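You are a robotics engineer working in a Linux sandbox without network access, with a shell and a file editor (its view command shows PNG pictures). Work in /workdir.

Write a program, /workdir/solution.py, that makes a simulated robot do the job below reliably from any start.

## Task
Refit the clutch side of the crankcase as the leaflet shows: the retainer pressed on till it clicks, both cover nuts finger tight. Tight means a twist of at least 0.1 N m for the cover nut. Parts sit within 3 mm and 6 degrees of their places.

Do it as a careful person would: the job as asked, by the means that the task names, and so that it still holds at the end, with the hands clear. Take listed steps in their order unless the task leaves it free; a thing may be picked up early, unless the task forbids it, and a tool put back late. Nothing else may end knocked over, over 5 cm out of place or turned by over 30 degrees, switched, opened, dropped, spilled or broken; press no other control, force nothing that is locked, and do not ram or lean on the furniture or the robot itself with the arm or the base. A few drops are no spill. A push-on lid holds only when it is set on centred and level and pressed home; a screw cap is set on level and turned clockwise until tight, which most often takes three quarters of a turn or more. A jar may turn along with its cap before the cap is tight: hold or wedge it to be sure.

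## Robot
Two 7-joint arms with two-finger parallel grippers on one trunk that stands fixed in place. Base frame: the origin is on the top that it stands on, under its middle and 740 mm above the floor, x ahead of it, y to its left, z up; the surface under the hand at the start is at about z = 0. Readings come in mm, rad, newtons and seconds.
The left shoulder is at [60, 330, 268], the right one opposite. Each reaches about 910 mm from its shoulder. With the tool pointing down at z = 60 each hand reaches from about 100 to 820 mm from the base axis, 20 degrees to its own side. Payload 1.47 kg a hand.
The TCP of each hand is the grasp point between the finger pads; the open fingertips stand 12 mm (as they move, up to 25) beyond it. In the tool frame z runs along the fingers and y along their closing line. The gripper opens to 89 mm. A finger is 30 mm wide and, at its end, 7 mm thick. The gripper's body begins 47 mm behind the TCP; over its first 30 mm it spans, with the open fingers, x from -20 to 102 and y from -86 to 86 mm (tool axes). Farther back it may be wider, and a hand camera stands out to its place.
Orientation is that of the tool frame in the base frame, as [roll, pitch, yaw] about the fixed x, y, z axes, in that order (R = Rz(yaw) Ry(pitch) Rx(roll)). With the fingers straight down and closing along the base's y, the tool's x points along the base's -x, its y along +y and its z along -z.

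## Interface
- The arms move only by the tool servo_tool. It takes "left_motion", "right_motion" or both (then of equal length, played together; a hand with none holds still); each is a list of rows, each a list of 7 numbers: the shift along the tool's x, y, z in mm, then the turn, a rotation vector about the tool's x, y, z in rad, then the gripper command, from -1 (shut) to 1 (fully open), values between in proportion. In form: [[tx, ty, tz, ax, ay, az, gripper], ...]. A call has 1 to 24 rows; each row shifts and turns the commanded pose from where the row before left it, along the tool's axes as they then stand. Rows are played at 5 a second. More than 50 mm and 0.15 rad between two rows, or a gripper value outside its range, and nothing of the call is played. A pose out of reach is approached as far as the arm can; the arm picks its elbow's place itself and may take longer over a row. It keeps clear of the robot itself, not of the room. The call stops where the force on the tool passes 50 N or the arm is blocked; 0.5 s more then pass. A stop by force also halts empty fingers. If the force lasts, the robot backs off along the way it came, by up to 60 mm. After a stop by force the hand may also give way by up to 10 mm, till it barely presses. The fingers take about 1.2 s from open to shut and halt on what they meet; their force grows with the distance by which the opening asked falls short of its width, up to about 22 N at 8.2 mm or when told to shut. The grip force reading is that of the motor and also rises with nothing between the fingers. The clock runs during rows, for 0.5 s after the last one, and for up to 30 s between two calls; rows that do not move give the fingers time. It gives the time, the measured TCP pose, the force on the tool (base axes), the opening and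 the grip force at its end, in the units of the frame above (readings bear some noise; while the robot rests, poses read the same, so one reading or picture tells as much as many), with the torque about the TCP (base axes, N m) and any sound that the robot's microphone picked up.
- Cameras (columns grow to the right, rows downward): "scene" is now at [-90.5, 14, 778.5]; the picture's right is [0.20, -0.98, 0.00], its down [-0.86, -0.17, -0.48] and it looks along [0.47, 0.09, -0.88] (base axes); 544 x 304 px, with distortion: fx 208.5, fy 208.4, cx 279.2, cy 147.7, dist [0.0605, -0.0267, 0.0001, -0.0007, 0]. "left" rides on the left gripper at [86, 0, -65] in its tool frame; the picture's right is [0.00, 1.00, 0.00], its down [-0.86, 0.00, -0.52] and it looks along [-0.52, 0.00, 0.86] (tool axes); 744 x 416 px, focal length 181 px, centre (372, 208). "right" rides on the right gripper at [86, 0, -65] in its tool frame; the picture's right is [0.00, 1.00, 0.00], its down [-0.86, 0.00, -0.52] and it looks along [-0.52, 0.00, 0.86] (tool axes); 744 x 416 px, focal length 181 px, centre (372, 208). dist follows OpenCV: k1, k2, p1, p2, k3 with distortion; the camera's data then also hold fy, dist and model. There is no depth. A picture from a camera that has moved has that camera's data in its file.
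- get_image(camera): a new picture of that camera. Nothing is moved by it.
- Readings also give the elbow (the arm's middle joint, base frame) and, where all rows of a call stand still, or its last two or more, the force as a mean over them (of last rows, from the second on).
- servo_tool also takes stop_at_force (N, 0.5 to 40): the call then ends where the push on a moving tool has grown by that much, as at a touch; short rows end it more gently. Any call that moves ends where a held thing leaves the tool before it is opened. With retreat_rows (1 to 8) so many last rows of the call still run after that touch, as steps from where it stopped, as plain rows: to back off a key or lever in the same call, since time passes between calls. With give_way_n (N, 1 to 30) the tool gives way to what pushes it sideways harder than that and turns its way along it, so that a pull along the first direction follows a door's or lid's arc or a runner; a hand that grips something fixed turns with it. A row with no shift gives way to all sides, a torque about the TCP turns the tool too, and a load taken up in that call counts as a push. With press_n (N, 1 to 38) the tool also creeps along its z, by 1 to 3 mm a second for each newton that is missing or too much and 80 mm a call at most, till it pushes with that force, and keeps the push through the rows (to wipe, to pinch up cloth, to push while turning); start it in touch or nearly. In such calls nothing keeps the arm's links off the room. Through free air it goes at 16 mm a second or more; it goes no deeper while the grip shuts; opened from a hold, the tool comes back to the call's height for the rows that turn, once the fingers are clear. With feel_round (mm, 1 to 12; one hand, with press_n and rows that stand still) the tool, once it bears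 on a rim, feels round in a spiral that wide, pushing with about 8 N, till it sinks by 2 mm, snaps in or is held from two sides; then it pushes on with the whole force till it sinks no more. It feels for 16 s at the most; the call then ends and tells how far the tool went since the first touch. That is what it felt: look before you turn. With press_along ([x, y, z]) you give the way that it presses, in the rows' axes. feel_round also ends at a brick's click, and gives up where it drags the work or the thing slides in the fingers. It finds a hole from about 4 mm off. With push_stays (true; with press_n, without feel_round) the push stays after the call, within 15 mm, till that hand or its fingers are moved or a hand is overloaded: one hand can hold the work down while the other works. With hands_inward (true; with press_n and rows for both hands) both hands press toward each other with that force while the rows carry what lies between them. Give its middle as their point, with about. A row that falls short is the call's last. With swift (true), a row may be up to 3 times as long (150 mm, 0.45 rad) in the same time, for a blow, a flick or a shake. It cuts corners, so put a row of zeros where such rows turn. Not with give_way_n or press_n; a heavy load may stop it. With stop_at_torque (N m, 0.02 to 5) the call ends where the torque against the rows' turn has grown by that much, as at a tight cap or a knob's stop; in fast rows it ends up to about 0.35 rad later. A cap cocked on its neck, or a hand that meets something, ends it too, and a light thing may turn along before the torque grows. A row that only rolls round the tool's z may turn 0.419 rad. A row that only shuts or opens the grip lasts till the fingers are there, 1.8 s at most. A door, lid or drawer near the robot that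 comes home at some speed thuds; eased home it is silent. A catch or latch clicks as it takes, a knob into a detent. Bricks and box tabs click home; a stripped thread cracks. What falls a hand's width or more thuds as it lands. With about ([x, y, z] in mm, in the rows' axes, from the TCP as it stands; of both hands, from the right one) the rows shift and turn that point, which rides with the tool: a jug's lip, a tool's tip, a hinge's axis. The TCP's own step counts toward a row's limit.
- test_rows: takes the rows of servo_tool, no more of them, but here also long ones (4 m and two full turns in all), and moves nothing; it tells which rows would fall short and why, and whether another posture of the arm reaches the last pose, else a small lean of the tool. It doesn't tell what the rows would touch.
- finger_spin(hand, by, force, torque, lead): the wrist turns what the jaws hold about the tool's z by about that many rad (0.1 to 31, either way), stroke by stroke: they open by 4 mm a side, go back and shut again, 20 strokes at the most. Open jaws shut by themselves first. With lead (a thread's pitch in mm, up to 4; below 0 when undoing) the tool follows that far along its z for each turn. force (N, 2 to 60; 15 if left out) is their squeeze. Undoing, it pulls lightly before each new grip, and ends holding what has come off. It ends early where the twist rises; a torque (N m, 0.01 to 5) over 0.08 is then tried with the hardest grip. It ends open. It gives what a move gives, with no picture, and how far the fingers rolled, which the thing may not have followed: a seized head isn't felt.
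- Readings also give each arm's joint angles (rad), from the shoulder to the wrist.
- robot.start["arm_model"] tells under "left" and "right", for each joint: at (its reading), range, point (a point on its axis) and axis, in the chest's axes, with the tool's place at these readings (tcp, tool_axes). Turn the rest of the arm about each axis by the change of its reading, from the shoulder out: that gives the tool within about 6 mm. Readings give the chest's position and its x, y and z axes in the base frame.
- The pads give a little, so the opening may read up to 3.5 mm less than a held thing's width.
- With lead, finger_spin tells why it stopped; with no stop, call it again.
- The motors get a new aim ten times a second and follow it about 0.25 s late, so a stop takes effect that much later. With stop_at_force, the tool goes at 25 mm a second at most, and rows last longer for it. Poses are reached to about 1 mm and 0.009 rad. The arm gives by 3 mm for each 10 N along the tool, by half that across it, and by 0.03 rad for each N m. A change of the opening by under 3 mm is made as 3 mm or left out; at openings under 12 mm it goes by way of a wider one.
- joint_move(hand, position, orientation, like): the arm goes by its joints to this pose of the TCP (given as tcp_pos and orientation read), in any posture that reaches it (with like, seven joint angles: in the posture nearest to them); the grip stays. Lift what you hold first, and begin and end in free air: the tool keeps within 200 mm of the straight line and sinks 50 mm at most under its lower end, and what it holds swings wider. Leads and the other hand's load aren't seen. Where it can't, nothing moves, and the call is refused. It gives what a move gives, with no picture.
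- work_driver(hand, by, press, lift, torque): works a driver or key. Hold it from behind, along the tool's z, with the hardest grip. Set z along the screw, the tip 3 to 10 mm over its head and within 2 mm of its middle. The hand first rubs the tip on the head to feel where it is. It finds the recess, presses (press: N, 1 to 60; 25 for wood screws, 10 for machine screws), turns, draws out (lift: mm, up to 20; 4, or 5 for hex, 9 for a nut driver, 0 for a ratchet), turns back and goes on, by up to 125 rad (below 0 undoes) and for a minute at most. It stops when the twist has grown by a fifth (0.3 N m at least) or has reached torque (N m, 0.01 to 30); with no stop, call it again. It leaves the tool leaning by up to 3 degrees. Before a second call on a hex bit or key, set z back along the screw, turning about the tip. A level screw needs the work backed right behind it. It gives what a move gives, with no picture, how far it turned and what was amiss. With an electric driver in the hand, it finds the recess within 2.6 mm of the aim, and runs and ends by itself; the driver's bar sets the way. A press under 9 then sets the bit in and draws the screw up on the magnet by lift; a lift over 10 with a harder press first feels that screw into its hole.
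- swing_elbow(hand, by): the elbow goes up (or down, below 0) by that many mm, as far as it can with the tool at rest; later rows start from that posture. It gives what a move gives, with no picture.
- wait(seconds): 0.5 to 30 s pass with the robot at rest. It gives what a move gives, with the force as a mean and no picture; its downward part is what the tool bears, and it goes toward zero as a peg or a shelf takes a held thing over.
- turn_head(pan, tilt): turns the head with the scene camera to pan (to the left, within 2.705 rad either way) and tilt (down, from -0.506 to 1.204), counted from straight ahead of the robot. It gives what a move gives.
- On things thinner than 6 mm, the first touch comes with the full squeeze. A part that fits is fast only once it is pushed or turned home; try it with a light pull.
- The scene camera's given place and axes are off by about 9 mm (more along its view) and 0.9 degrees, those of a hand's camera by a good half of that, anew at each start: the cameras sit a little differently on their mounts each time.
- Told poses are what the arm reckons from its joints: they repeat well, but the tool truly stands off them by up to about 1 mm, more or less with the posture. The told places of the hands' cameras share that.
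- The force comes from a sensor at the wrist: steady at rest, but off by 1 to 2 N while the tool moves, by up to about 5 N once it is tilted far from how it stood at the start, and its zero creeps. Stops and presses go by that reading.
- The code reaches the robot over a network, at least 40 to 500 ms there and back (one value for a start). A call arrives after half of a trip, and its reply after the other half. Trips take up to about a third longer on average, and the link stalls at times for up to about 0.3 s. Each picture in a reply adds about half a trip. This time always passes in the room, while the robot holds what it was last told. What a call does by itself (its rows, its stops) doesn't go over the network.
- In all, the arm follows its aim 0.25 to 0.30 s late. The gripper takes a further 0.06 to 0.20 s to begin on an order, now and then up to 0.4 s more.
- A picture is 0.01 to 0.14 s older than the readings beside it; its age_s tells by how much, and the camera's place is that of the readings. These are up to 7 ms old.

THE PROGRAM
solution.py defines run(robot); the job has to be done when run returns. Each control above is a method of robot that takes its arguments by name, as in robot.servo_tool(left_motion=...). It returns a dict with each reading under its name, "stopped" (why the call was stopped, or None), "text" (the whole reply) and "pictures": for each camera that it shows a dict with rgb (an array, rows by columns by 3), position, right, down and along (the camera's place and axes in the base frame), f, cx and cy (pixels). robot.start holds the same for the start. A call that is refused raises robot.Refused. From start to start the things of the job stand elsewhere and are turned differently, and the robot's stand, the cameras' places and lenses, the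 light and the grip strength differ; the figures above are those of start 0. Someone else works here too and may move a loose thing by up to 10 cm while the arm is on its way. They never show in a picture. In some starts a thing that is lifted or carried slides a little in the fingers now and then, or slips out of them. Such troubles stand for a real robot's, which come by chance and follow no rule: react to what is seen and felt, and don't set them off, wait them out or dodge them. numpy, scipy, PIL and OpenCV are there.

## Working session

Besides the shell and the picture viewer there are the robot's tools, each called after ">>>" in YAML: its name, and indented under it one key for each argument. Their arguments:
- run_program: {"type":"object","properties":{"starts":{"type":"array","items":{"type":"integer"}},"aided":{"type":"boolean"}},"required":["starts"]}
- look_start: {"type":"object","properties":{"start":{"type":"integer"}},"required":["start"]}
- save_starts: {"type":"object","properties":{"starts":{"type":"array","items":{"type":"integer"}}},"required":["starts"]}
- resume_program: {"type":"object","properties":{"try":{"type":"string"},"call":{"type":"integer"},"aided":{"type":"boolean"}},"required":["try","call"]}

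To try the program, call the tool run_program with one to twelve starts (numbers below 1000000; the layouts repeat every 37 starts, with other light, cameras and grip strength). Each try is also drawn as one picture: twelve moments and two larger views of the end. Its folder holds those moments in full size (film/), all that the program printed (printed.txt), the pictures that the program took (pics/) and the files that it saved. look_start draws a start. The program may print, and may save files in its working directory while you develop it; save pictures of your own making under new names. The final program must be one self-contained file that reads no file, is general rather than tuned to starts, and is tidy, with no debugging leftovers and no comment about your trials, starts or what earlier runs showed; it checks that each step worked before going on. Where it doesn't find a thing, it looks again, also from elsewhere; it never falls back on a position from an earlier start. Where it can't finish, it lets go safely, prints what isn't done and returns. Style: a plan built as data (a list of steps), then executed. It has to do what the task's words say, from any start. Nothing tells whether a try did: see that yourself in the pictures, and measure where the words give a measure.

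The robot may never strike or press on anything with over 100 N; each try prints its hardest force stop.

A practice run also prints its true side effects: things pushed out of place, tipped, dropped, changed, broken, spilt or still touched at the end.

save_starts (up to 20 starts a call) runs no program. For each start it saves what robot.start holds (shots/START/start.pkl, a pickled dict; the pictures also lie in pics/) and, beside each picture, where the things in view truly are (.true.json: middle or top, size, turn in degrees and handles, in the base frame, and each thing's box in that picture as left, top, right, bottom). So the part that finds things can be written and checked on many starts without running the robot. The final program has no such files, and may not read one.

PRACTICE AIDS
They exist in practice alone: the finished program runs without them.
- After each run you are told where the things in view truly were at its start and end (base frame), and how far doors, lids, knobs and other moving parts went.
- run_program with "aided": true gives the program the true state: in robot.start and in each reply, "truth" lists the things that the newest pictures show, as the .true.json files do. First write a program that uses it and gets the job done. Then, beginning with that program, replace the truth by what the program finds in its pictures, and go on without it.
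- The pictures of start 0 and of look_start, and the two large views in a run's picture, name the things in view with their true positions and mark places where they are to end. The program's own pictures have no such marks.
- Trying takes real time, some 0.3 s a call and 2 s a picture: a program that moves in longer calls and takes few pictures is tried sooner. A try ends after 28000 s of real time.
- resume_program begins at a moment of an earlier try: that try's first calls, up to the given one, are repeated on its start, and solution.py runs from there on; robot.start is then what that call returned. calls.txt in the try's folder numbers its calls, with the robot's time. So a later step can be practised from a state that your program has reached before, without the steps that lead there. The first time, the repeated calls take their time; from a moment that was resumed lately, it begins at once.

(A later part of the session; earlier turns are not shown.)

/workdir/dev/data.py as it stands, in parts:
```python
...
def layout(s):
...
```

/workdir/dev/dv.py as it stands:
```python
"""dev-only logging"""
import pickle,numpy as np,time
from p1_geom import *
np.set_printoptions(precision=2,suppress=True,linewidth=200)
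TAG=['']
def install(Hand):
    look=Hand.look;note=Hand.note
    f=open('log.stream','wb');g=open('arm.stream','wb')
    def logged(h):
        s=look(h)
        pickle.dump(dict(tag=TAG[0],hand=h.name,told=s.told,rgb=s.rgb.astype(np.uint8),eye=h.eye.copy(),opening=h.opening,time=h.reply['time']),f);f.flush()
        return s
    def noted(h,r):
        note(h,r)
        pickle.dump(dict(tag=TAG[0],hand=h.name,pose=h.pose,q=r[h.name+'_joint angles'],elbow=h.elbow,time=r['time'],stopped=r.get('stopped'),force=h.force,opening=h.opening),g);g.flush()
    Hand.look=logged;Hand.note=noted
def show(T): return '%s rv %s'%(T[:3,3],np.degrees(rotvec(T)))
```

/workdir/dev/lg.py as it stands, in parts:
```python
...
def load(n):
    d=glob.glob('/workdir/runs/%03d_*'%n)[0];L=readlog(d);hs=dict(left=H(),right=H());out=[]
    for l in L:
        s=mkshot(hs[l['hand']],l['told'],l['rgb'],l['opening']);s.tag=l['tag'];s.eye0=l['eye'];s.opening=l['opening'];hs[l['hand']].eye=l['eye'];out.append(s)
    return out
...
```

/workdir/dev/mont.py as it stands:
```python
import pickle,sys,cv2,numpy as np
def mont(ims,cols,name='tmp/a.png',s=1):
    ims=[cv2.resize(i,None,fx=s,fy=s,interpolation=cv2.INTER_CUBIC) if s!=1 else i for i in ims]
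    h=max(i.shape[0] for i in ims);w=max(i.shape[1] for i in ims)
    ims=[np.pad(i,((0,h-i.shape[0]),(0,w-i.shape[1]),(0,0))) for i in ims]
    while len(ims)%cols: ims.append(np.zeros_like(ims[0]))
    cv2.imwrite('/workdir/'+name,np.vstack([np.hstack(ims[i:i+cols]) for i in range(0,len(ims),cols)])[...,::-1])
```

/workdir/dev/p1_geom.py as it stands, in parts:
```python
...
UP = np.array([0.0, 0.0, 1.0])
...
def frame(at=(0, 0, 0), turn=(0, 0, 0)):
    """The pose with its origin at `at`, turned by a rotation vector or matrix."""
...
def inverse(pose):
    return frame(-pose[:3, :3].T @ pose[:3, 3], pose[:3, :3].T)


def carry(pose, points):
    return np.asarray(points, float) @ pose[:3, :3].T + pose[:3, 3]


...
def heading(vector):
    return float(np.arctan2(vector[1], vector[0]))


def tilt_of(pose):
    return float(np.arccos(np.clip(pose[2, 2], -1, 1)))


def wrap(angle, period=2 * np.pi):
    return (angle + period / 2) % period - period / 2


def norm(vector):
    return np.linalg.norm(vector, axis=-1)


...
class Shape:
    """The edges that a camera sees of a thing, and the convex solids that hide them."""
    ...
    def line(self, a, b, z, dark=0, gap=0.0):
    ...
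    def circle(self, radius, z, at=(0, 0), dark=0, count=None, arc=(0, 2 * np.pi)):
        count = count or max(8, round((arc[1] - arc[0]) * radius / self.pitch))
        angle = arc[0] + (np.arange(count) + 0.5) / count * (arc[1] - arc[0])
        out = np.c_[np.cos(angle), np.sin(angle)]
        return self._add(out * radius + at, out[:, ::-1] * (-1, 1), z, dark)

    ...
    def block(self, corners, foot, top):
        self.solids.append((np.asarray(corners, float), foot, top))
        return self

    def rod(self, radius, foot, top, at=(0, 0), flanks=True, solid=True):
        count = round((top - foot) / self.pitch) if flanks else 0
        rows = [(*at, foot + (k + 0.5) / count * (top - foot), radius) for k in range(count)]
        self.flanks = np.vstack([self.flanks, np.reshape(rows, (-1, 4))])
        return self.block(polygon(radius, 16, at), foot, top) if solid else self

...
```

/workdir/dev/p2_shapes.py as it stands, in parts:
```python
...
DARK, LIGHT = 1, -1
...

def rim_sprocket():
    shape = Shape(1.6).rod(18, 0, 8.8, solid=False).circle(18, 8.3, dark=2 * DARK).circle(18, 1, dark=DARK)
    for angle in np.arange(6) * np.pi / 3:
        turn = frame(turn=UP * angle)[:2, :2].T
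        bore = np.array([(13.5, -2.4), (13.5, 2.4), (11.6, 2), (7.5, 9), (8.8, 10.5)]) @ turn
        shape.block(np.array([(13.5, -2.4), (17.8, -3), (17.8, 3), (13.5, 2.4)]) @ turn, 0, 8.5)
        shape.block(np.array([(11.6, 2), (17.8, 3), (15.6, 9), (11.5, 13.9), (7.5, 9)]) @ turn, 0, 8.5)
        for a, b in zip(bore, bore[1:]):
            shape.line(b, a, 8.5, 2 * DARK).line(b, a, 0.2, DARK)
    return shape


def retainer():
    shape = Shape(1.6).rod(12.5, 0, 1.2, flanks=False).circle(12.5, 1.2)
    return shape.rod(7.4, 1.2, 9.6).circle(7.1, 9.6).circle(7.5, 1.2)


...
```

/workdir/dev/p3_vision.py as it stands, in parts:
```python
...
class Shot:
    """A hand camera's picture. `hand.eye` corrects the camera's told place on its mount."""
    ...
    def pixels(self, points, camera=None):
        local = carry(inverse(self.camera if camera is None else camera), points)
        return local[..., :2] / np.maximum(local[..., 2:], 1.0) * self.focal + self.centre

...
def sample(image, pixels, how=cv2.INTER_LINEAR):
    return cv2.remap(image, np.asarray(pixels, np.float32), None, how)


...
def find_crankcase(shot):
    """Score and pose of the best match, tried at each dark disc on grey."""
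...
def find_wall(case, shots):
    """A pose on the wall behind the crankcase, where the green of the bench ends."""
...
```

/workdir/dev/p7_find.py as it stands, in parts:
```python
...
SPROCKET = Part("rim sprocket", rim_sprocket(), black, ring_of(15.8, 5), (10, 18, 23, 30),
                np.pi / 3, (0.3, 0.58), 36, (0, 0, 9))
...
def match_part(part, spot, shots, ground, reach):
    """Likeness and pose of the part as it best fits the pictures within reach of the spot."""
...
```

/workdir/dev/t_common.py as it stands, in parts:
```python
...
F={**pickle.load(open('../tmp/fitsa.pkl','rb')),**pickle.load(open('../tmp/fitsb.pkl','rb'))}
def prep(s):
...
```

```bash
cd /workdir/dev; cat p7_find.py; cat ../solution.py
```

```text
from p6_look import *
#---
# ---------------------------------------------------------------- the parts

def ramp(value, zero, one):
    return np.clip((value - zero) / (one - zero), 0, 1)


def steel(tint):
    return ramp(np.hypot(tint[..., 0], tint[..., 1] + 0.02), 0.18, 0.06) * ramp(tint[..., 2], -0.9, -0.5)


def white(tint):
    return steel(tint) * ramp(tint[..., 2], -0.6, -0.2)


def black(tint):
    return ramp(tint[..., 2], -0.3, -0.7) * ramp(norm(tint[..., :2]), 0.4, 0.2)


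def gold(tint):
    return ramp(tint[..., 1] + 0.6 * tint[..., 0], 0.2, 0.45)


def brass(tint):
    return ramp(tint[..., 1] - tint[..., 0], 0.1, 0.4) * ramp(tint[..., 0], -0.6, -0.4) * (1 - 0.7 * wood(tint))


def orange(tint):
    return ramp(tint[..., 0], -0.3, -0.55)


def wood(tint):
    return ramp(np.hypot(tint[..., 0] + 0.18, tint[..., 1] - 0.28), 0.16, 0.07) * ramp(tint[..., 2], -0.5, -0.2)


def ring_of(radius, z, at=(0, 0)):
    return np.c_[polygon(radius, 12, at), np.full(12, z)]


@dataclass(eq=False)
class Part:
    name: str
    shape: Shape
    paint: Callable                          # how well a tint fits it, from 0 to 1
    core: np.ndarray                         # points inside its material
    blot: tuple                              # radii: it fills the first two, not the last two
    period: float                            # the turn after which it looks the same; 0 if round
    leans: tuple                             # tilts at which it can rest
    width: float                             # between the fingers
    flanks: tuple                            # half length, foot and top of the faces to be gripped
    skirt: tuple = (0, 0)                    # radius and top of a wider foot that is not to be gripped
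    closing: tuple = ()                      # the directions that the fingers may close in; all if empty

    def __post_init__(self):
        self.corners = self.shape.corners()
        self.middle = (self.corners.min(0) + self.corners.max(0)) / 2
        self.size = np.ptp(self.corners, axis=0)

    def yaws(self):
        count = max(1, round(self.period / min(0.27, 4 / self.size[0] ** 0.8)))
        return np.arange(count) * self.period / count

    def resting(self, spot, turn):
        """The pose with this attitude that stands on the spot."""
        pose = frame(turn=turn)
        middle = carry(pose, self.middle)
        return shifted(pose, spot - (*middle[:2], carry(pose, self.corners)[:, 2].min()))

    def attitudes(self):
        upright = [frame(turn=UP * yaw) for yaw in self.yaws()]
        leaning = [frame(turn=(*axis, 0)) for lean in self.leans if lean < 3
                   for axis in polygon(lean, 8 if lean < 1 else 16)]
        flipped = [pose @ frame(turn=(np.pi, 0, 0)) for pose in upright if np.pi in self.leans]
        return upright, leaning + flipped


BEARING = Part("needle bearing", needle_bearing(), brass, ring_of(7, 13.5), (0, 8, 14, 20),
               0, (0.6, np.pi / 2), 16, (0, 0, 14))
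DRUM = Part("clutch drum", clutch_drum(), steel, ring_of(22, 12), (0, 26, 36, 44),
            np.pi / 3, (0.22, np.pi), 60, (0, 0, 14))
SPROCKET = Part("rim sprocket", rim_sprocket(), black, ring_of(15.8, 5), (10, 18, 23, 30),
                np.pi / 3, (0.3, 0.58), 36, (0, 0, 9))
RETAINER = Part("retainer", retainer(), gold, np.r_[ring_of(5, 6), ring_of(10, 0.6)], (0, 10, 17, 24),
                0, (0.35, 0.65, 2.1, np.pi), 15.5, (0, 1.2, 10), (12.5, 1.2))
PLATE = Part("side plate", side_plate(), white, np.r_[ring_of(13, 1, (-22, 0)), ring_of(13, 1, (22, 0))],
             (0, 22, 54, 62), 2 * np.pi, (), 49, (30, 0, 2), closing=(np.pi / 2,))
COVER = Part("cover", sprocket_cover(), orange, np.r_[ring_of(33, 20), ring_of(14, 20, (90, 0))],
             (0, 30, 120, 124), 2 * np.pi, (), 50, (0, 23, 34), (60, 23), (-0.5, -0.25, 0, 0.25, 0.5))
NUT = Part("cover nut", cover_nut(), steel, ring_of(5.3, 11), (0, 8, 14, 20),
           np.pi / 3, (0.35, 0.7, 1.7, np.pi), 13, (3, 1.2, 12), (8.5, 1.2), tuple(np.arange(3) * np.pi / 3))


def likeness(part, pose, shots):
    """How well the edges and the colour in the pictures fit the part at this pose."""
    core = carry(pose, part.core)
    paint = [fit for shot in shots for fit in part.paint(shot.tints(core))[shot.open_to(core)]]
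    return agreement(part.shape, pose, shots)[0] * min(0.3 + sum(paint) / (len(paint) + 1), 1)


def spun(part, pose, shots):
    """The pose turned about the part's own axis to where it agrees best."""
    poses = [pose @ frame(turn=UP * yaw) for yaw in part.yaws()]
    return pose if part.period > 2 else best_match(part.shape, poses, shots, [(0, 0, 0)], 0.6)[0][1]


def match_part(part, spot, shots, ground, reach):
    """Likeness and pose of the part as it best fits the pictures within reach of the spot."""
    low, step = ground.height(spot + ring_of(part.size[1] / 2, 0)).min(), max(1.5, reach / 6)
    levels = np.unique(np.r_[np.arange(0, 13, 4), ground.height(spot) - low + np.arange(0, 13, 4)] // 3 * 3)
    shifts = np.vstack([square_of_shifts(reach, step) + UP * z for z in levels])
    found = []
    for turns, keep in zip(part.attitudes(), (1, 5)):
        poses = [part.resting(np.r_[spot[:2], low], turn[:3, :3]) for turn in turns]
        for _, pose in best_match(part.shape, poses, shots, shifts, 0.4 * step, keep):
            tilt = 0 if abs(pose[2, 2]) > 0.999 else 0.2
            pose = refine(part.shape, pose, shots, (5, 5, 4, tilt, tilt, 0.2), (1.5 + 0.5 * step, 2))
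            pose = refine(part.shape, spun(part, pose, shots), shots, (3, 3, 3, tilt, tilt, 0.2), (2, 1.5, 1.5))
            core, lowest = carry(pose, part.core), carry(pose, part.corners)[:, 2].min()
            sunk = max(np.median(ground.height(core)) - lowest - 2 - 8 * np.sin(tilt_of(pose)) ** 0.5, low - lowest - 2, 0)
            found.append((likeness(part, pose, shots) - 0.03 * (sunk + (pose[2, 2] < 0.9999)), pose))
    return max(found, key=lambda match: match[0])


# ---------------------------------------------------------------- the bench from above

def ring_mean(image, inner, outer):
    ticks = np.arange(-(outer // 2), outer // 2 + 1) * CELL
    radius = np.hypot(ticks, ticks[:, None])
    inside = ((inner <= radius) & (radius <= outer)).astype(np.float32)
    return cv2.filter2D(image.astype(np.float32), -1, inside / inside.sum())


class Plan:
    """Pictures fused into one view from above, each spot taken from the nearest ones."""

    def __init__(self, case, ground, shots):
        grid = np.meshgrid(np.arange(-620, 660, CELL), np.arange(-400, 400, CELL), [0.0], indexing="ij")
        self.points = carry(case, np.concatenate(grid, -1))
        self.points[..., 2] = ground.height(self.points)
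        points, total, weights = self.points + 9 * UP, 0, 1e-9
        coarse = points[2::4, 2::4]
        for shot in shots:
            free = shot.open_to(coarse.reshape(-1, 3)).reshape(coarse.shape[:2])
            weight = ndimage.binary_erosion(free) * (250 / norm(coarse - shot.camera[:3, 3])) ** 8
            weight = cv2.resize(weight.astype(np.float32), points.shape[1::-1])
            total = total + shot.tints(points) * weight[..., None]
            weights = weights + weight
        self.seen = weights > 1e-4
        self.tint = (total / weights[..., None]).astype(np.float32)
        self.tint[~self.seen] = green = bench_tint(case, shots)
        self.green = self.seen & (norm(self.tint[..., :2] - green[:2]) < 0.06)
        levels = np.clip(self.tint * (250, 250, 90) + 128, 0, 255).astype(np.uint8)
        self.odd = ramp(norm(levels.astype(np.float32) - cv2.medianBlur(levels, 21)), 6, 50)
        hull = cv2.convexHull(np.argwhere(ndimage.binary_opening(self.green, np.ones((5, 5))))[:, ::-1])
        self.on_bench = ndimage.binary_erosion(cv2.fillConvexPoly(0 * levels[..., 0], hull, 1), iterations=3)

    def boards(self):
        """The outlines of the wooden boards."""
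        wooden = ndimage.binary_opening((wood(self.tint) > 0.5) & self.on_bench, np.ones((3, 3)))
        labels, count = ndimage.label(ndimage.binary_closing(wooden, np.ones((3, 3))))
        patches = [self.points[labels == k + 1][:, :2] for k in range(count)]
        return [cv2.boxPoints(cv2.minAreaRect(patch.astype(np.float32))) for patch in patches if len(patch) > 500]

    def spots(self, part, room, ground):
        """Where the colours suggest that the part lies, the likeliest first."""
        paint = part.paint(self.tint) * (self.odd if part.blot[1] < 10 else 1)
        merit = ring_mean(paint, *part.blot[:2]) - ring_mean(paint, *part.blot[2:])
        floor = ground.height(self.points, 0)
        merit *= self.on_bench & self.seen & (room.height(self.points, 0) < floor + 4)
        merit *= np.where(floor > 12, 0.4, 1)
        peaks = (merit == ndimage.maximum_filter(merit, part.blot[1] + 3)) & (merit > 0.08)
        return sorted(zip(merit[peaks], self.points[peaks]), key=lambda spot: -spot[0])
import sys; sys.path.insert(0,'/workdir/dev')
from p6_look import *
import dv
from dv import TAG,show
dv.install(Hand)
def run(robot):
    hands=[Hand(robot,n) for n in('left','right')]
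    starts=[Shot(h,robot.start['pictures'][h.name],89) for h in hands]
    case=max((find_crankcase(s) for s in starts),key=lambda m:m[0])[1]
    L,R=sorted(hands,key=lambda h:norm(h.shoulder-case[:3,3]))
    st=R.to_arm(R.pose);st[0]=230;st[2]=620;R.play(R.swing(R.pose,R.from_arm(st),step=44))
    L.wall=find_wall(case,starts)
    room=Room();room.put('case',crankcase_bulk(),case)
    room.put('pole',Shape(1).rod(32,0,900,flanks=False).rod(55,0,60,flanks=False),np.eye(4))
    room.put('wall',Shape(1).block(rectangle(-1500,1500,-15,300),0,2000),L.wall)
    mid=carry(case,(50,0,0));az=heading(mid-L.shoulder);shots=[]
    sg=np.sign(L.to_arm(L.pose)[3]);TAG[0]='cal'
    for t in (1.9*sg,0,-1.9*sg):
        P=camera_at(mid+(50*np.cos(az+t),50*np.sin(az+t),230),az+t,0)
        if not shots: room.travel(L,frame((*P[:2,3],L.pose[2,3]),P[:3,:3]),rest=0)
        room.travel(L,P,rest=2);shots.append(L.look())
    case=calibrate(L,case,shots)
    room.put('case',crankcase_bulk(),case)
    sc,leaf=find_leaflet(case,shots+[s for s in starts if s.hand is L]);print('wall',(inverse(case)@L.wall)[1,3].round(),'cal',np.array([agreement(CASE,case,[s])[0] for s in shots]),'leaflet',round(sc,2))
    room.put('leaflet',leaflet_bulk(),leaf)
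    TAG[0]='survey';truth={}
    def fix():
        if L.name=='right' or 1:
            e0=L.elbow
            out=L.wrist(L.pose)-L.shoulder;n=np.cross(out,UP);n/=norm(n)
            side=(L.elbow-L.shoulder)@n
            if abs(side)>70:
                t=L.reply['time'];L.note(robot.swing_elbow(hand=L.name,by=150))
    for k,x in enumerate((-350,-240,-120,10,140,270,400)):
        s=overview(L,room,carry(case,(x,110*(-1)**k,0)),270)
        if s is None: print('no view',x)
        else: shots.append(s)
        for t in robot.get_image(camera=L.name)['truth']: truth[t['name'],tuple(t['centre'])]=t
        fix()
    for t in robot.start['truth']: truth[t['name'],tuple(t['centre'])]=t
    things=sorted(truth.values(),key=lambda t:-carry(inverse(case),t['centre'])[0])
    import pickle;pickle.dump(dict(case=case,leaf=leaf,truth=things,wall=L.wall),open('meta.pkl','wb'))
    print(len(things),'things')
    for k,t in enumerate(things):
        if 'leaflet' in t['name']: continue
        a,b=np.array(t['size'][:2])/2
        room.put(k,Shape(1).block(rectangle(-a,a,-b,b),0,t['foot_top_z'][1]),frame((*t['centre'][:2],0),UP*np.radians(t['yaw'])))
    for t in things:
        if 'board' in t['name'] or 'leaflet' in t['name']: continue
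        TAG[0]=t['name'];ss=[];c=np.array(t['centre'])+np.r_[np.random.uniform(-3,3,2),0]
        for i in range(2):
            try: s=close_up(L,room,c,ss)
            except Mishap as e: print('MISHAP',t['name'],e);s=None
            if s is None: print('no close up',t['name'])
            else: ss.append(s)
            fix()
    print('done',L.reply['time'])
```

```bash
cd /workdir/dev; cat dv.py lg.py data.py t_common.py t_close.py t_survey.py
```

```text
"""dev-only logging"""
import pickle,numpy as np,time
from p1_geom import *
np.set_printoptions(precision=2,suppress=True,linewidth=200)
TAG=['']
def install(Hand):
    look=Hand.look;note=Hand.note
    f=open('log.stream','wb');g=open('arm.stream','wb')
    def logged(h):
        s=look(h)
        pickle.dump(dict(tag=TAG[0],hand=h.name,told=s.told,rgb=s.rgb.astype(np.uint8),eye=h.eye.copy(),opening=h.opening,time=h.reply['time']),f);f.flush()
        return s
    def noted(h,r):
        note(h,r)
        pickle.dump(dict(tag=TAG[0],hand=h.name,pose=h.pose,q=r[h.name+'_joint angles'],elbow=h.elbow,time=r['time'],stopped=r.get('stopped'),force=h.force,opening=h.opening),g);g.flush()
    Hand.look=logged;Hand.note=noted
def show(T): return '%s rv %s'%(T[:3,3],np.degrees(rotvec(T)))
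import pickle,sys,glob
sys.path.insert(0,'/workdir/dev')
from p3_vision import *
from mont import mont
np.set_printoptions(precision=2,suppress=True,linewidth=200)
class H:
    def __init__(s): s.eye=np.eye(4);s.grey=np.zeros(3)
def mkshot(h,told,rgb,opening):
    return Shot(h,dict(f=181.1,cx=372,cy=208,right=told[:3,0],down=told[:3,1],along=told[:3,2],position=told[:3,3],rgb=rgb),opening)
def readlog(d):
    import os
    if os.path.exists(d+'/log.pkl'): return pickle.load(open(d+'/log.pkl','rb'))
    f=open(d+'/log.stream','rb');L=[]
    while True:
        try: L.append(pickle.load(f))
        except Exception: return L
def load(n):
    d=glob.glob('/workdir/runs/%03d_*'%n)[0];L=readlog(d);hs=dict(left=H(),right=H());out=[]
    for l in L:
        s=mkshot(hs[l['hand']],l['told'],l['rgb'],l['opening']);s.tag=l['tag'];s.eye0=l['eye'];s.opening=l['opening'];hs[l['hand']].eye=l['eye'];out.append(s)
    return out
def ov(s,items,size=500,pad=8,box=None):
    uvs=[s.pixels(carry(P,s.edges(sh,P)[0])) for sh,P in items]
    uv=uvs[0] if box is None else np.array(box,float).reshape(2,2)
    if len(uv)==0: uv=s.pixels(carry(items[0][1],items[0][0].corners()))
    lo=np.maximum(uv.min(0),0)-pad;hi=np.minimum(uv.max(0),(744,416))+pad;c=(lo+hi)/2;k=size/(hi-lo).max()
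    im=cv2.warpAffine(s.rgb.clip(0,255).astype(np.uint8),np.array([[k,0,size/2-k*c[0]],[0,k,size/2-k*c[1]]]),(size,size),flags=cv2.INTER_CUBIC)
    for uv,col in zip(uvs,[(255,0,255),(0,255,255),(255,255,0),(255,0,0),(0,255,0)]*5):
        for p in (uv-c)*k+size/2:
            if abs(p).max()<5000: cv2.circle(im,(int(round(p[0])),int(round(p[1]))),1,col,-1)
    return im
def show(T): return '%s rv %s'%(T[:3,3],np.degrees(rotvec(T)))
import sys;sys.path.insert(0,'/workdir/dev')
from lg import *
DIRS={}
for d in sorted(glob.glob('/workdir/runs/01[3-7]_*')):
    import os
    if os.path.exists(d+'/meta.pkl') and not d.endswith('014_start26') and not d.endswith('014_start10'): DIRS[int(d.split('start')[1])]=d
MOVED={24:'bearing',25:'cover',29:'drum',30:'cover',35:'retainer',4:'drum'}
def layout(s):
    d=DIRS[s];m=pickle.load(open(d+'/meta.pkl','rb'));h=H();m['shots']=[]
    L=readlog(d);h.eye=L[-1]['eye'];h.name=L[-1]['hand'];h.shoulder=np.array([60,330. if h.name=='left' else -330,268]);m['hand']=h
    for l in L:
        x=mkshot(h,l['told'],l['rgb'],l['opening']);x.tag=l['tag'];x.opening=l['opening'];m['shots'].append(x)
    m['survey']=[x for x in m['shots'] if x.tag in('cal','survey')]
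    m['parts']=[]
    for t in m['truth']:
        n=t['name'].split()[-1]
        if n in('board','leaflet'): continue
        c=np.array(t['centre']);ss=sorted([x for x in m['shots'] if x.tag==t['name']],key=lambda x:norm(x.camera[:3,3]-c))
        if n=='nut':
            other=[np.array(u['centre']) for u in m['truth'] if u['name']==t['name'] and u is not t]
            al=[x for x in m['shots'] if x.tag==t['name']]
            order=[u for u in m['truth'] if u['name']==t['name']]
            if len(al)==2*len(order): k=[u is t for u in order].index(True);ss=al[2*k:2*k+2]
            else: ss=[x for x in ss if norm(x.camera[:3,3]-c)<200][:2]
        m['parts'].append((n,t,ss))
    return m
def crop(x,c,mm=40,size=200):
    uv=x.pixels(np.array([c],float))[0];z=carry(inverse(x.camera),c)[2];k=size/(2*mm*x.focal/z)
    return cv2.warpAffine(x.rgb.clip(0,255).astype(np.uint8),np.array([[k,0,size/2-k*uv[0]],[0,k,size/2-k*uv[1]]]),(size,size),flags=cv2.INTER_CUBIC)
from data import *
from p7_find import *
import time
PARTS=dict(bearing=BEARING,drum=DRUM,sprocket=SPROCKET,retainer=RETAINER,plate=PLATE,cover=COVER,nut=NUT)
F={**pickle.load(open('../tmp/fitsa.pkl','rb')),**pickle.load(open('../tmp/fitsb.pkl','rb'))}
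def prep(s):
    m=layout(s);m['case'],m['hand'].eye=F[s,'cal'];case=m['case'];sh=m['survey'];m['hand'].grey=grey_tint(case,sh[:3])
    room=Room();ground=Room();room.put('case',crankcase_bulk(),case);ground.put('case',crankcase_bulk(),case);room.put('leaf',leaflet_bulk(),m['leaf'])
    foot=Shape(1).rod(66,0,30,flanks=False).rod(56,30,330,flanks=False)
    scr=[(CASE,case),(Shape(1).block(PAGE,-150,2),m['leaf']@ON_STAND),(Shape(1).rod(58,0,900,flanks=False),np.eye(4))]+[(foot,frame((60,y,0))) for y in(330,-330)]
    for x in m['shots']: x.screens=scr
    pl=Plan(case,ground,sh);bs=pl.boards()
    if len(bs)!=2: print(s,'boards',len(bs))
    for k,b in enumerate(bs):
        for r in(room,ground): r.put(k,Shape(1).block(b,0,10),np.eye(4))
    m.update(room=room,ground=ground,plan=pl,boards=bs);return m
from data import *
from p7_find import *
import time
PARTS=dict(bearing=BEARING,drum=DRUM,sprocket=SPROCKET,retainer=RETAINER,plate=PLATE,cover=COVER,nut=NUT)
if __name__=='__main__':
  R={};ims=[];F={};rng=np.random.default_rng(0)
  for s in eval(sys.argv[1]):
    m=layout(s);case=m['case']=calibrate(m['hand'],m['case'],m['shots'][:3]);grey=grey_tint(case,m['shots'][:3]);F[s,'cal']=case,m['hand'].eye
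    for k,(n,t,ss) in enumerate(m['parts']):
        if MOVED.get(s)==n or len(ss)<2: continue
        P=PARTS[n];c=np.array(t['centre']);t0=time.time()
        for x in ss: x.screens=[(CASE,case)]
        spot=np.r_[c[:2]+rng.uniform(-3,3,2),min(max(t['foot_top_z'][0],0),10)]
        sc,pose=match_part(P,spot,ss,grey,6)
        e=carry(pose,P.middle)-c;tl=np.degrees(tilt_of(pose));F[s,k]=pose
        R.setdefault(n,[]).append((sc,*e,tl-t['tilt'],time.time()-t0))
        if abs(tl-t['tilt'])>4 or norm(e)>2.6 or sc<.35:
            print(s,n,'%.2f'%sc,e,round(tl),t['tilt']);ims+=[ov(x,[(P.shape,pose)],210) for x in ss]
  for n,r in R.items(): print(n,'score',np.percentile(np.array(r)[:,0],[0,10,50]),'med',np.median(r,0)[1:],'sd',np.std(r,0)[1:5])
  pickle.dump(F,open('../tmp/fits%s.pkl'%sys.argv[2],'wb'))
  if ims: mont(ims[:24],6,'tmp/%s.png'%sys.argv[2])
from t_common import *
R={}
for s in eval(sys.argv[1]):
    m=prep(s);case,sh,room,ground,pl=[m[k] for k in('case','survey','room','ground','plan')]
    R.setdefault('boards',[]).append(sorted(norm(b[1]-b[i]) for b in m['boards'][:2] for i in(0,2)))
    for n in('cover','plate','drum','sprocket','retainer','bearing','nut'):
        P=PARTS[n];tr=[t for n2,t,_ in m['parts'] if n2==n];L=[]
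        for k,(mer,spot) in enumerate(pl.spots(P,room,ground)[:dict(nut=6,cover=1,plate=1).get(n,3)]):
            near=sorted([x for x in sh if x.open_to(spot[None]+10*UP)[0]],key=lambda x:norm(x.camera[:3,3]-spot))[:3]
            sc,pose=match_part(P,spot,near,ground,dict(cover=72,plate=24,drum=12).get(n,9));c=carry(pose,P.middle)
            t=min(tr,key=lambda t:norm(c-t['centre']));e=norm(c-t['centre']);L.append((sc*mer**.5,e<9,sc,mer,k,pose))
            if e<9: R.setdefault(n+' true',[]).append((sc,mer,e,abs(np.degrees(tilt_of(pose))-t['tilt'])))
            else: R.setdefault(n+' false',[]).append((sc,mer,0,0))
        L.sort(key=lambda l:-l[0])
        for k,l in enumerate(L[:len(tr)]): room.put((n,k),P.shape,l[5])
        if not all(l[1] for l in L[:len(tr)]): print(s,n,[('T' if l[1] else 'f')+'%.2f/%.2f'%l[2:4] for l in L],carry(inverse(case),[l for l in L if not l[1]][0][5][:3,3]).round())
for n,r in sorted(R.items()): print(n,*np.percentile(r,[0,10,50,90,100],axis=0).T[:4 if n[-5:]!='false' else 2])
```

```bash
cd /workdir; cat runs/016_start16/printed.txt; ls runs/016_start16 | head -30; python -c "
import pickle
m=pickle.load(open('runs/016_start16/meta.pkl','rb'))
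for t in m['truth']: print(t)
"
```

```text
wall 510.0 cal [0.64 0.64 0.65] leaflet 0.78
11 things
done 136.3
arm.stream
calls.txt
film
film.png
log.stream
meta.pkl
pics
printed.txt
solution.py
{'name': 'sprocket cover', 'centre': [344.0, -13.0, 18.0], 'size': [198.0, 98.0, 35.0], 'yaw': -49.0, 'tilt': 0, 'foot_top_z': [0.0, 35.0]}
{'name': 'narrow parts board', 'centre': [193.0, 256.0, 11.0], 'size': [200.0, 76.0, 22.0], 'yaw': -161.0, 'tilt': 0, 'foot_top_z': [0.0, 22.0]}
{'name': 'cover nut', 'centre': [362.0, 120.0, 6.0], 'size': [17.0, 15.0, 12.0], 'yaw': -90.0, 'tilt': 0, 'foot_top_z': [0.0, 12.0]}
{'name': 'steel side plate', 'centre': [234.0, 270.0, 23.0], 'size': [88.0, 56.0, 2.0], 'yaw': -161.0, 'tilt': 0, 'foot_top_z': [22.0, 24.0]}
{'name': 'push-on retainer', 'centre': [387.0, 161.0, 5.0], 'size': [25.0, 22.0, 10.0], 'yaw': -5.0, 'tilt': 0, 'foot_top_z': [0.0, 10.0]}
{'name': 'cover nut', 'centre': [457.0, 107.0, 6.0], 'size': [17.0, 15.0, 12.0], 'yaw': 87.0, 'tilt': 0, 'foot_top_z': [0.0, 12.0]}
{'name': 'clutch drum', 'centre': [359.0, 427.0, 13.0], 'size': [60.0, 60.0, 25.0], 'yaw': 20.0, 'tilt': 0, 'foot_top_z': [0.0, 25.0]}
{'name': 'clutch leaflet', 'centre': [733.0, 175.0, 133.0], 'size': [420.0, 193.0, 265.0], 'yaw': -136.0, 'tilt': 0, 'foot_top_z': [0.0, 265.0]}
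{'name': 'needle bearing', 'centre': [644.0, 302.0, 7.0], 'size': [16.0, 16.0, 14.0], 'yaw': -69.0, 'tilt': 0, 'foot_top_z': [0.0, 14.0]}
{'name': 'square parts board', 'centre': [624.0, 528.0, 8.0], 'size': [170.0, 170.0, 16.0], 'yaw': -135.0, 'tilt': 0, 'foot_top_z': [0.0, 16.0]}
{'name': 'rim sprocket', 'centre': [749.0, 442.0, 4.0], 'size': [36.0, 36.0, 9.0], 'yaw': -101.0, 'tilt': 0, 'foot_top_z': [0.0, 9.0]}
```

```bash
cd /workdir/dev; cat mont.py; cat > t_spr.py <<'E'
from t_common import *
ims=[]
for s in (0,2,5,8,9,10,11,12,13,14,16,18):
    m=layout(s);m['case'],m['hand'].eye=F[s,'cal']
    for k,(n,t,ss) in enumerate(m['parts']):
        if n!='sprocket' or t['tilt']>1 or (s,k) not in F: continue
        pose=F[s,k];P=frame(pose[:3,3],UP*np.radians(t['yaw']))
        g=np.arange(-22,22,0.15);pts=np.dstack(np.meshgrid(g,-g)+(np.full((len(g),len(g)),8.5),))
        for x in ss:
            im=sample(x.rgb,x.pixels(carry(P,pts)),cv2.INTER_CUBIC);im=(np.clip(im/255,0,1)**0.6*255).astype(np.uint8)
            cv2.putText(im,'%d %d'%(s,wrap(heading(pose[:3,0])-np.radians(t['yaw']),np.pi/3)*57.3),(3,15),0,.5,(255,0,0),1);ims.append(im)
mont(ims,6,'tmp/a.png')
E
python t_spr.py
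```

```text
import pickle,sys,cv2,numpy as np
def mont(ims,cols,name='tmp/a.png',s=1):
    ims=[cv2.resize(i,None,fx=s,fy=s,interpolation=cv2.INTER_CUBIC) if s!=1 else i for i in ims]
    h=max(i.shape[0] for i in ims);w=max(i.shape[1] for i in ims)
    ims=[np.pad(i,((0,h-i.shape[0]),(0,w-i.shape[1]),(0,0))) for i in ims]
    while len(ims)%cols: ims.append(np.zeros_like(ims[0]))
    cv2.imwrite('/workdir/'+name,np.vstack([np.hstack(ims[i:i+cols]) for i in range(0,len(ims),cols)])[...,::-1])
```

View /workdir/tmp/a.png

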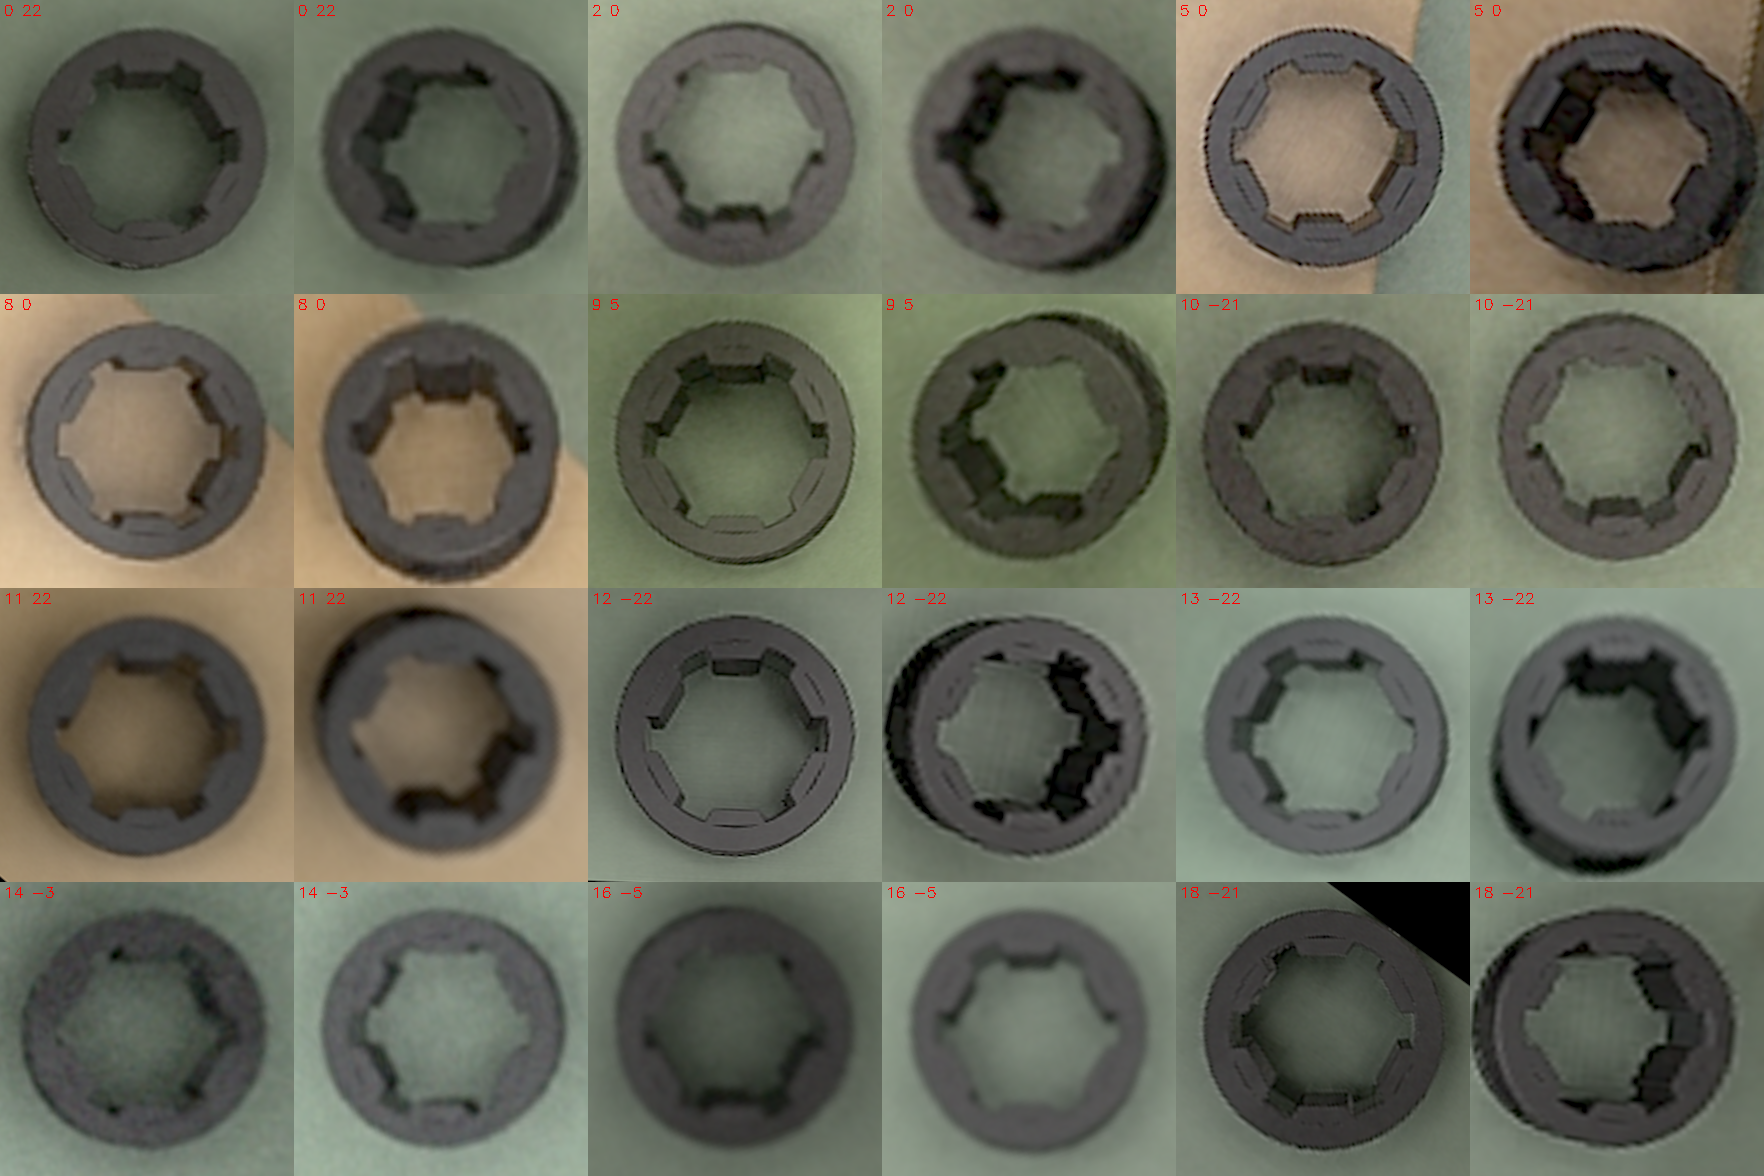

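```bash
cd /workdir/dev; python - <<'E'
import re
s=open('p2_shapes.py').read()
old=s[s.index("def rim_sprocket"):s.index("def retainer")]
new='''def rim_sprocket():
    shape = Shape(1.6).rod(18, 0, 8.8, solid=False).circle(18, 8.3, dark=2 * DARK).circle(18, 1, dark=DARK)
    for angle in np.arange(6) * np.pi / 3:
        turn = frame(turn=UP * angle)[:2, :2].T
        bore = np.array([(13.3, -2.9), (13.3, 2.9), (11.7, 2.6), (8.1, 8.8), (9.2, 10.1)]) @ turn
        shape.block(np.array([(13.3, -2.9), (17.6, -3.8), (17.6, 3.8), (13.3, 2.9)]) @ turn, 0, 8.5)
        shape.block(np.array([(11.7, 2.6), (17.6, 3.8), (15.6, 9), (12.1, 13.3), (8.1, 8.8)]) @ turn, 0, 8.5)
        for a, b in zip(bore, bore[1:]):
            shape.line(b, a, 8.5, 2 * DARK).line(b, a, 0.2, DARK)
    return shape


'''
open('p2_shapes.py','w').write(s.replace(old,new))
E
cat > t_spr2.py <<'E'
from t_common import *
rng=np.random.default_rng(0)
for s in eval(sys.argv[1]):
    m=prep(s)
    for k,(n,t,ss) in enumerate(m['parts']):
        if n!='sprocket' or len(ss)<2: continue
        c=np.array(t['centre']);t0=time.time()
        sc,pose=match_part(SPROCKET,np.r_[c[:2]+rng.uniform(-3,3,2),0],ss,m['ground'],9)
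        print(s,'%.2f'%sc,carry(pose,SPROCKET.middle)-c,'tilt',round(np.degrees(tilt_of(pose))),t['tilt'],'dyaw %.1f'%np.degrees(wrap(heading(pose[:3,0])-np.radians(t['yaw']),np.pi/3)),'%.1fs'%(time.time()-t0))
E
export OMP_NUM_THREADS=1 OPENBLAS_NUM_THREADS=1; python t_spr2.py "range(0,18)" > ../tmp/o1 & python t_spr2.py "range(18,37)" > ../tmp/o2; wait; cat ../tmp/o1 ../tmp/o2
```

```text
0 0.62 [-0.09  0.38  1.04] tilt 0 0 dyaw -0.3 0.8s
1 0.70 [ 0.38 -1.54  0.19] tilt 1 0 dyaw 0.2 0.8s
2 0.71 [0.08 0.91 0.  ] tilt 1 0 dyaw -0.0 0.7s
3 0.57 [0.61 0.79 0.36] tilt 0 0 dyaw -0.3 0.8s
4 0.67 [ 0.31 -0.72  0.99] tilt 0 0 dyaw -1.3 0.7s
5 0.73 [ 1.04 -0.27  0.12] tilt 1 0 dyaw 0.0 0.6s
6 0.58 [-1.43 -0.92 -0.94] tilt 33 34 dyaw 6.9 0.5s
7 0.66 [ 0.2  -0.53  0.71] tilt 0 0 dyaw -0.5 0.5s
8 0.76 [-0.94 -0.24  0.41] tilt 0 0 dyaw -0.5 0.5s
9 0.70 [-0.22 -1.05 -0.22] tilt 1 0 dyaw -1.1 0.5s
10 0.67 [-0.64  1.04 -0.29] tilt 0 0 dyaw 0.0 0.5s
11 0.62 [-0.63 -1.13  0.26] tilt 0 0 dyaw 0.2 0.5s
12 0.66 [-0.59  0.95  0.19] tilt 1 0 dyaw -1.5 0.5s
13 0.69 [-0.96 -0.15  0.47] tilt 1 0 dyaw -1.5 0.5s
14 0.65 [-1.2  -1.98 -0.21] tilt 0 0 dyaw -1.2 0.5s
15 0.70 [-1.01 -0.22 -0.21] tilt 0 0 dyaw -0.5 0.5s
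16 0.64 [-0.63 -0.48  0.06] tilt 0 0 dyaw 0.3 0.5s
17 0.63 [ 0.03 -0.9  -0.44] tilt 22 22 dyaw 1.3 0.5s
18 0.58 [ 0.14 -1.69 -0.61] tilt 0 0 dyaw -0.4 0.7s
19 0.44 [ 0.28 -1.09  0.33] tilt 24 24 dyaw 0.2 0.8s
20 0.64 [ 0.8   0.21 -1.12] tilt 29 30 dyaw -6.1 0.8s
21 0.42 [-0.36  0.39 -0.42] tilt 15 14 dyaw 0.3 0.7s
22 0.65 [ 1.38  1.26 -1.15] tilt 34 34 dyaw -0.5 0.8s
23 0.58 [-0.11 -0.37  1.05] tilt 0 0 dyaw -3.2 0.5s
24 0.69 [-0.16  1.32  0.45] tilt 1 0 dyaw -0.1 0.5s
25 0.65 [0.19 0.8  0.19] tilt 0 0 dyaw -0.8 0.5s
26 0.64 [-0.08  0.19  0.19] tilt 0 0 dyaw -0.0 0.5s
27 0.68 [ 0.54 -0.97  0.2 ] tilt 32 32 dyaw 0.2 0.5s
28 0.69 [-1.19  1.07 -0.06] tilt 0 0 dyaw -0.6 0.5s
29 0.72 [-0.03 -0.78  0.18] tilt 0 0 dyaw 0.2 0.5s
30 0.59 [-0.62 -0.74 -0.3 ] tilt 1 0 dyaw -1.0 0.5s
31 0.61 [0.37 0.33 0.2 ] tilt 0 0 dyaw -0.6 0.5s
32 0.68 [ 0.89 -0.18 -0.05] tilt 0 0 dyaw 0.0 0.6s
33 0.60 [-0.18 -0.78  0.73] tilt 0 0 dyaw 0.1 0.5s
34 0.65 [0.73 1.06 0.07] tilt 1 0 dyaw 0.1 0.5s
35 0.60 [ 0.51 -1.9   0.95] tilt 0 0 dyaw 0.9 0.4s
36 0.64 [-1.13 -1.49  0.16] tilt 0 0 dyaw 0.4 0.5s
```

```bash
cd /workdir/dev; ls ../shots | tr '\n' ' '; cat > t_start.py <<'E'
from t_common import *
for s in eval(sys.argv[1]):
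    try: st=pickle.load(open('../shots/%d/start.pkl'%s,'rb'))
    except Exception as e: print(s,'none');continue
    shots=[Shot(H(),st['pictures'][n],89) for n in('left','right')]
    r=[find_crankcase(x) for x in shots];sc,case=max(r,key=lambda m:m[0])
    true=F[s,'cal'][0]
    print(s,'scores',[round(float(x[0]),2) for x in r],'errs',[round(norm(x[1][:3,3]-true[:3,3])) for x in r],'wall',(inverse(case)@find_wall(case,shots))[1,3].round(), 'at',true[:2,3].round())
E
export OMP_NUM_THREADS=1 OPENBLAS_NUM_THREADS=1; python t_start.py "range(0,18)" > ../tmp/o1 & python t_start.py "range(18,37)" > ../tmp/o2; wait; cat ../tmp/o1 ../tmp/o2
```

```text
0 1 10 11 12 13 14 15 16 17 18 19 2 20 21 22 23 24 25 26 27 28 29 3 30 31 32 33 34 35 36 4 5 6 7 8 9 0 scores [0.61, 0.71] errs [11, 7] wall 505.0 at [394. 320.]
1 scores [0.64, 0.62] errs [11, 4] wall 505.0 at [536. 460.]
2 scores [0.7, 0.67] errs [2, 9] wall 495.0 at [430. 355.]
3 scores [0.59, 0.68] errs [5, 6] wall 505.0 at [254. 405.]
4 scores [0.71, 0.68] errs [7, 12] wall 495.0 at [395. 319.]
5 scores [0.68, 0.65] errs [5, 8] wall 500.0 at [466. 390.]
6 scores [0.72, 0.63] errs [5, 4] wall 495.0 at [465. 391.]
7 scores [0.7, 0.67] errs [11, 5] wall 500.0 at [465. 390.]
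8 scores [0.75, 0.69] errs [4, 11] wall 500.0 at [394. 319.]
9 scores [0.71, 0.61] errs [5, 6] wall 500.0 at [500. 426.]
10 scores [0.65, 0.68] errs [7, 19] wall 525.0 at [394. 321.]
11 scores [0.62, 0.64] errs [4, 10] wall 495.0 at [536. 460.]
12 scores [0.66, 0.69] errs [8, 11] wall 500.0 at [465. 391.]
13 scores [0.69, 0.67] errs [6, 8] wall 495.0 at [465. 390.]
14 scores [0.62, 0.64] errs [11, 8] wall 495.0 at [465. 389.]
15 scores [0.71, 0.64] errs [18, 6] wall 505.0 at [394. 320.]
16 scores [0.64, 0.66] errs [10, 7] wall 505.0 at [464. 390.]
17 scores [0.68, 0.68] errs [5, 6] wall 505.0 at [466. 389.]
18 scores [0.66, 0.61] errs [10, 13] wall 510.0 at [537. 459.]
19 scores [0.68, 0.61] errs [7, 11] wall 510.0 at [536. 460.]
20 scores [0.77, 0.16] errs [6, 724] wall 500.0 at [254. 305.]
21 scores [0.7, 0.61] errs [6, 9] wall 500.0 at [536. 461.]
22 scores [0.6, 0.64] errs [5, 16] wall 505.0 at [537. 462.]
23 scores [0.64, 0.59] errs [12, 11] wall 500.0 at [536. 460.]
24 scores [0.66, 0.64] errs [9, 7] wall 505.0 at [536. 463.]
25 scores [0.69, 0.66] errs [8, 5] wall 510.0 at [466. 391.]
26 scores [0.62, 0.65] errs [8, 8] wall 490.0 at [ 532. -465.]
27 scores [0.7, 0.63] errs [8, 14] wall 505.0 at [466. 389.]
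28 scores [0.66, 0.64] errs [14, 4] wall 500.0 at [464. 392.]
29 scores [0.64, 0.65] errs [9, 8] wall 520.0 at [465. 390.]
30 scores [0.69, 0.64] errs [8, 2] wall 505.0 at [465. 390.]
31 scores [0.69, 0.67] errs [3, 4] wall 495.0 at [466. 390.]
32 scores [0.63, 0.63] errs [12, 7] wall 500.0 at [537. 461.]
33 scores [0.73, 0.63] errs [5, 8] wall 510.0 at [465. 390.]
34 scores [0.72, 0.21] errs [4, 523] wall 505.0 at [254. 305.]
35 scores [0.69, 0.68] errs [5, 5] wall 500.0 at [466. 389.]
36 scores [0.72, 0.71] errs [9, 6] wall 515.0 at [394. 319.]
```

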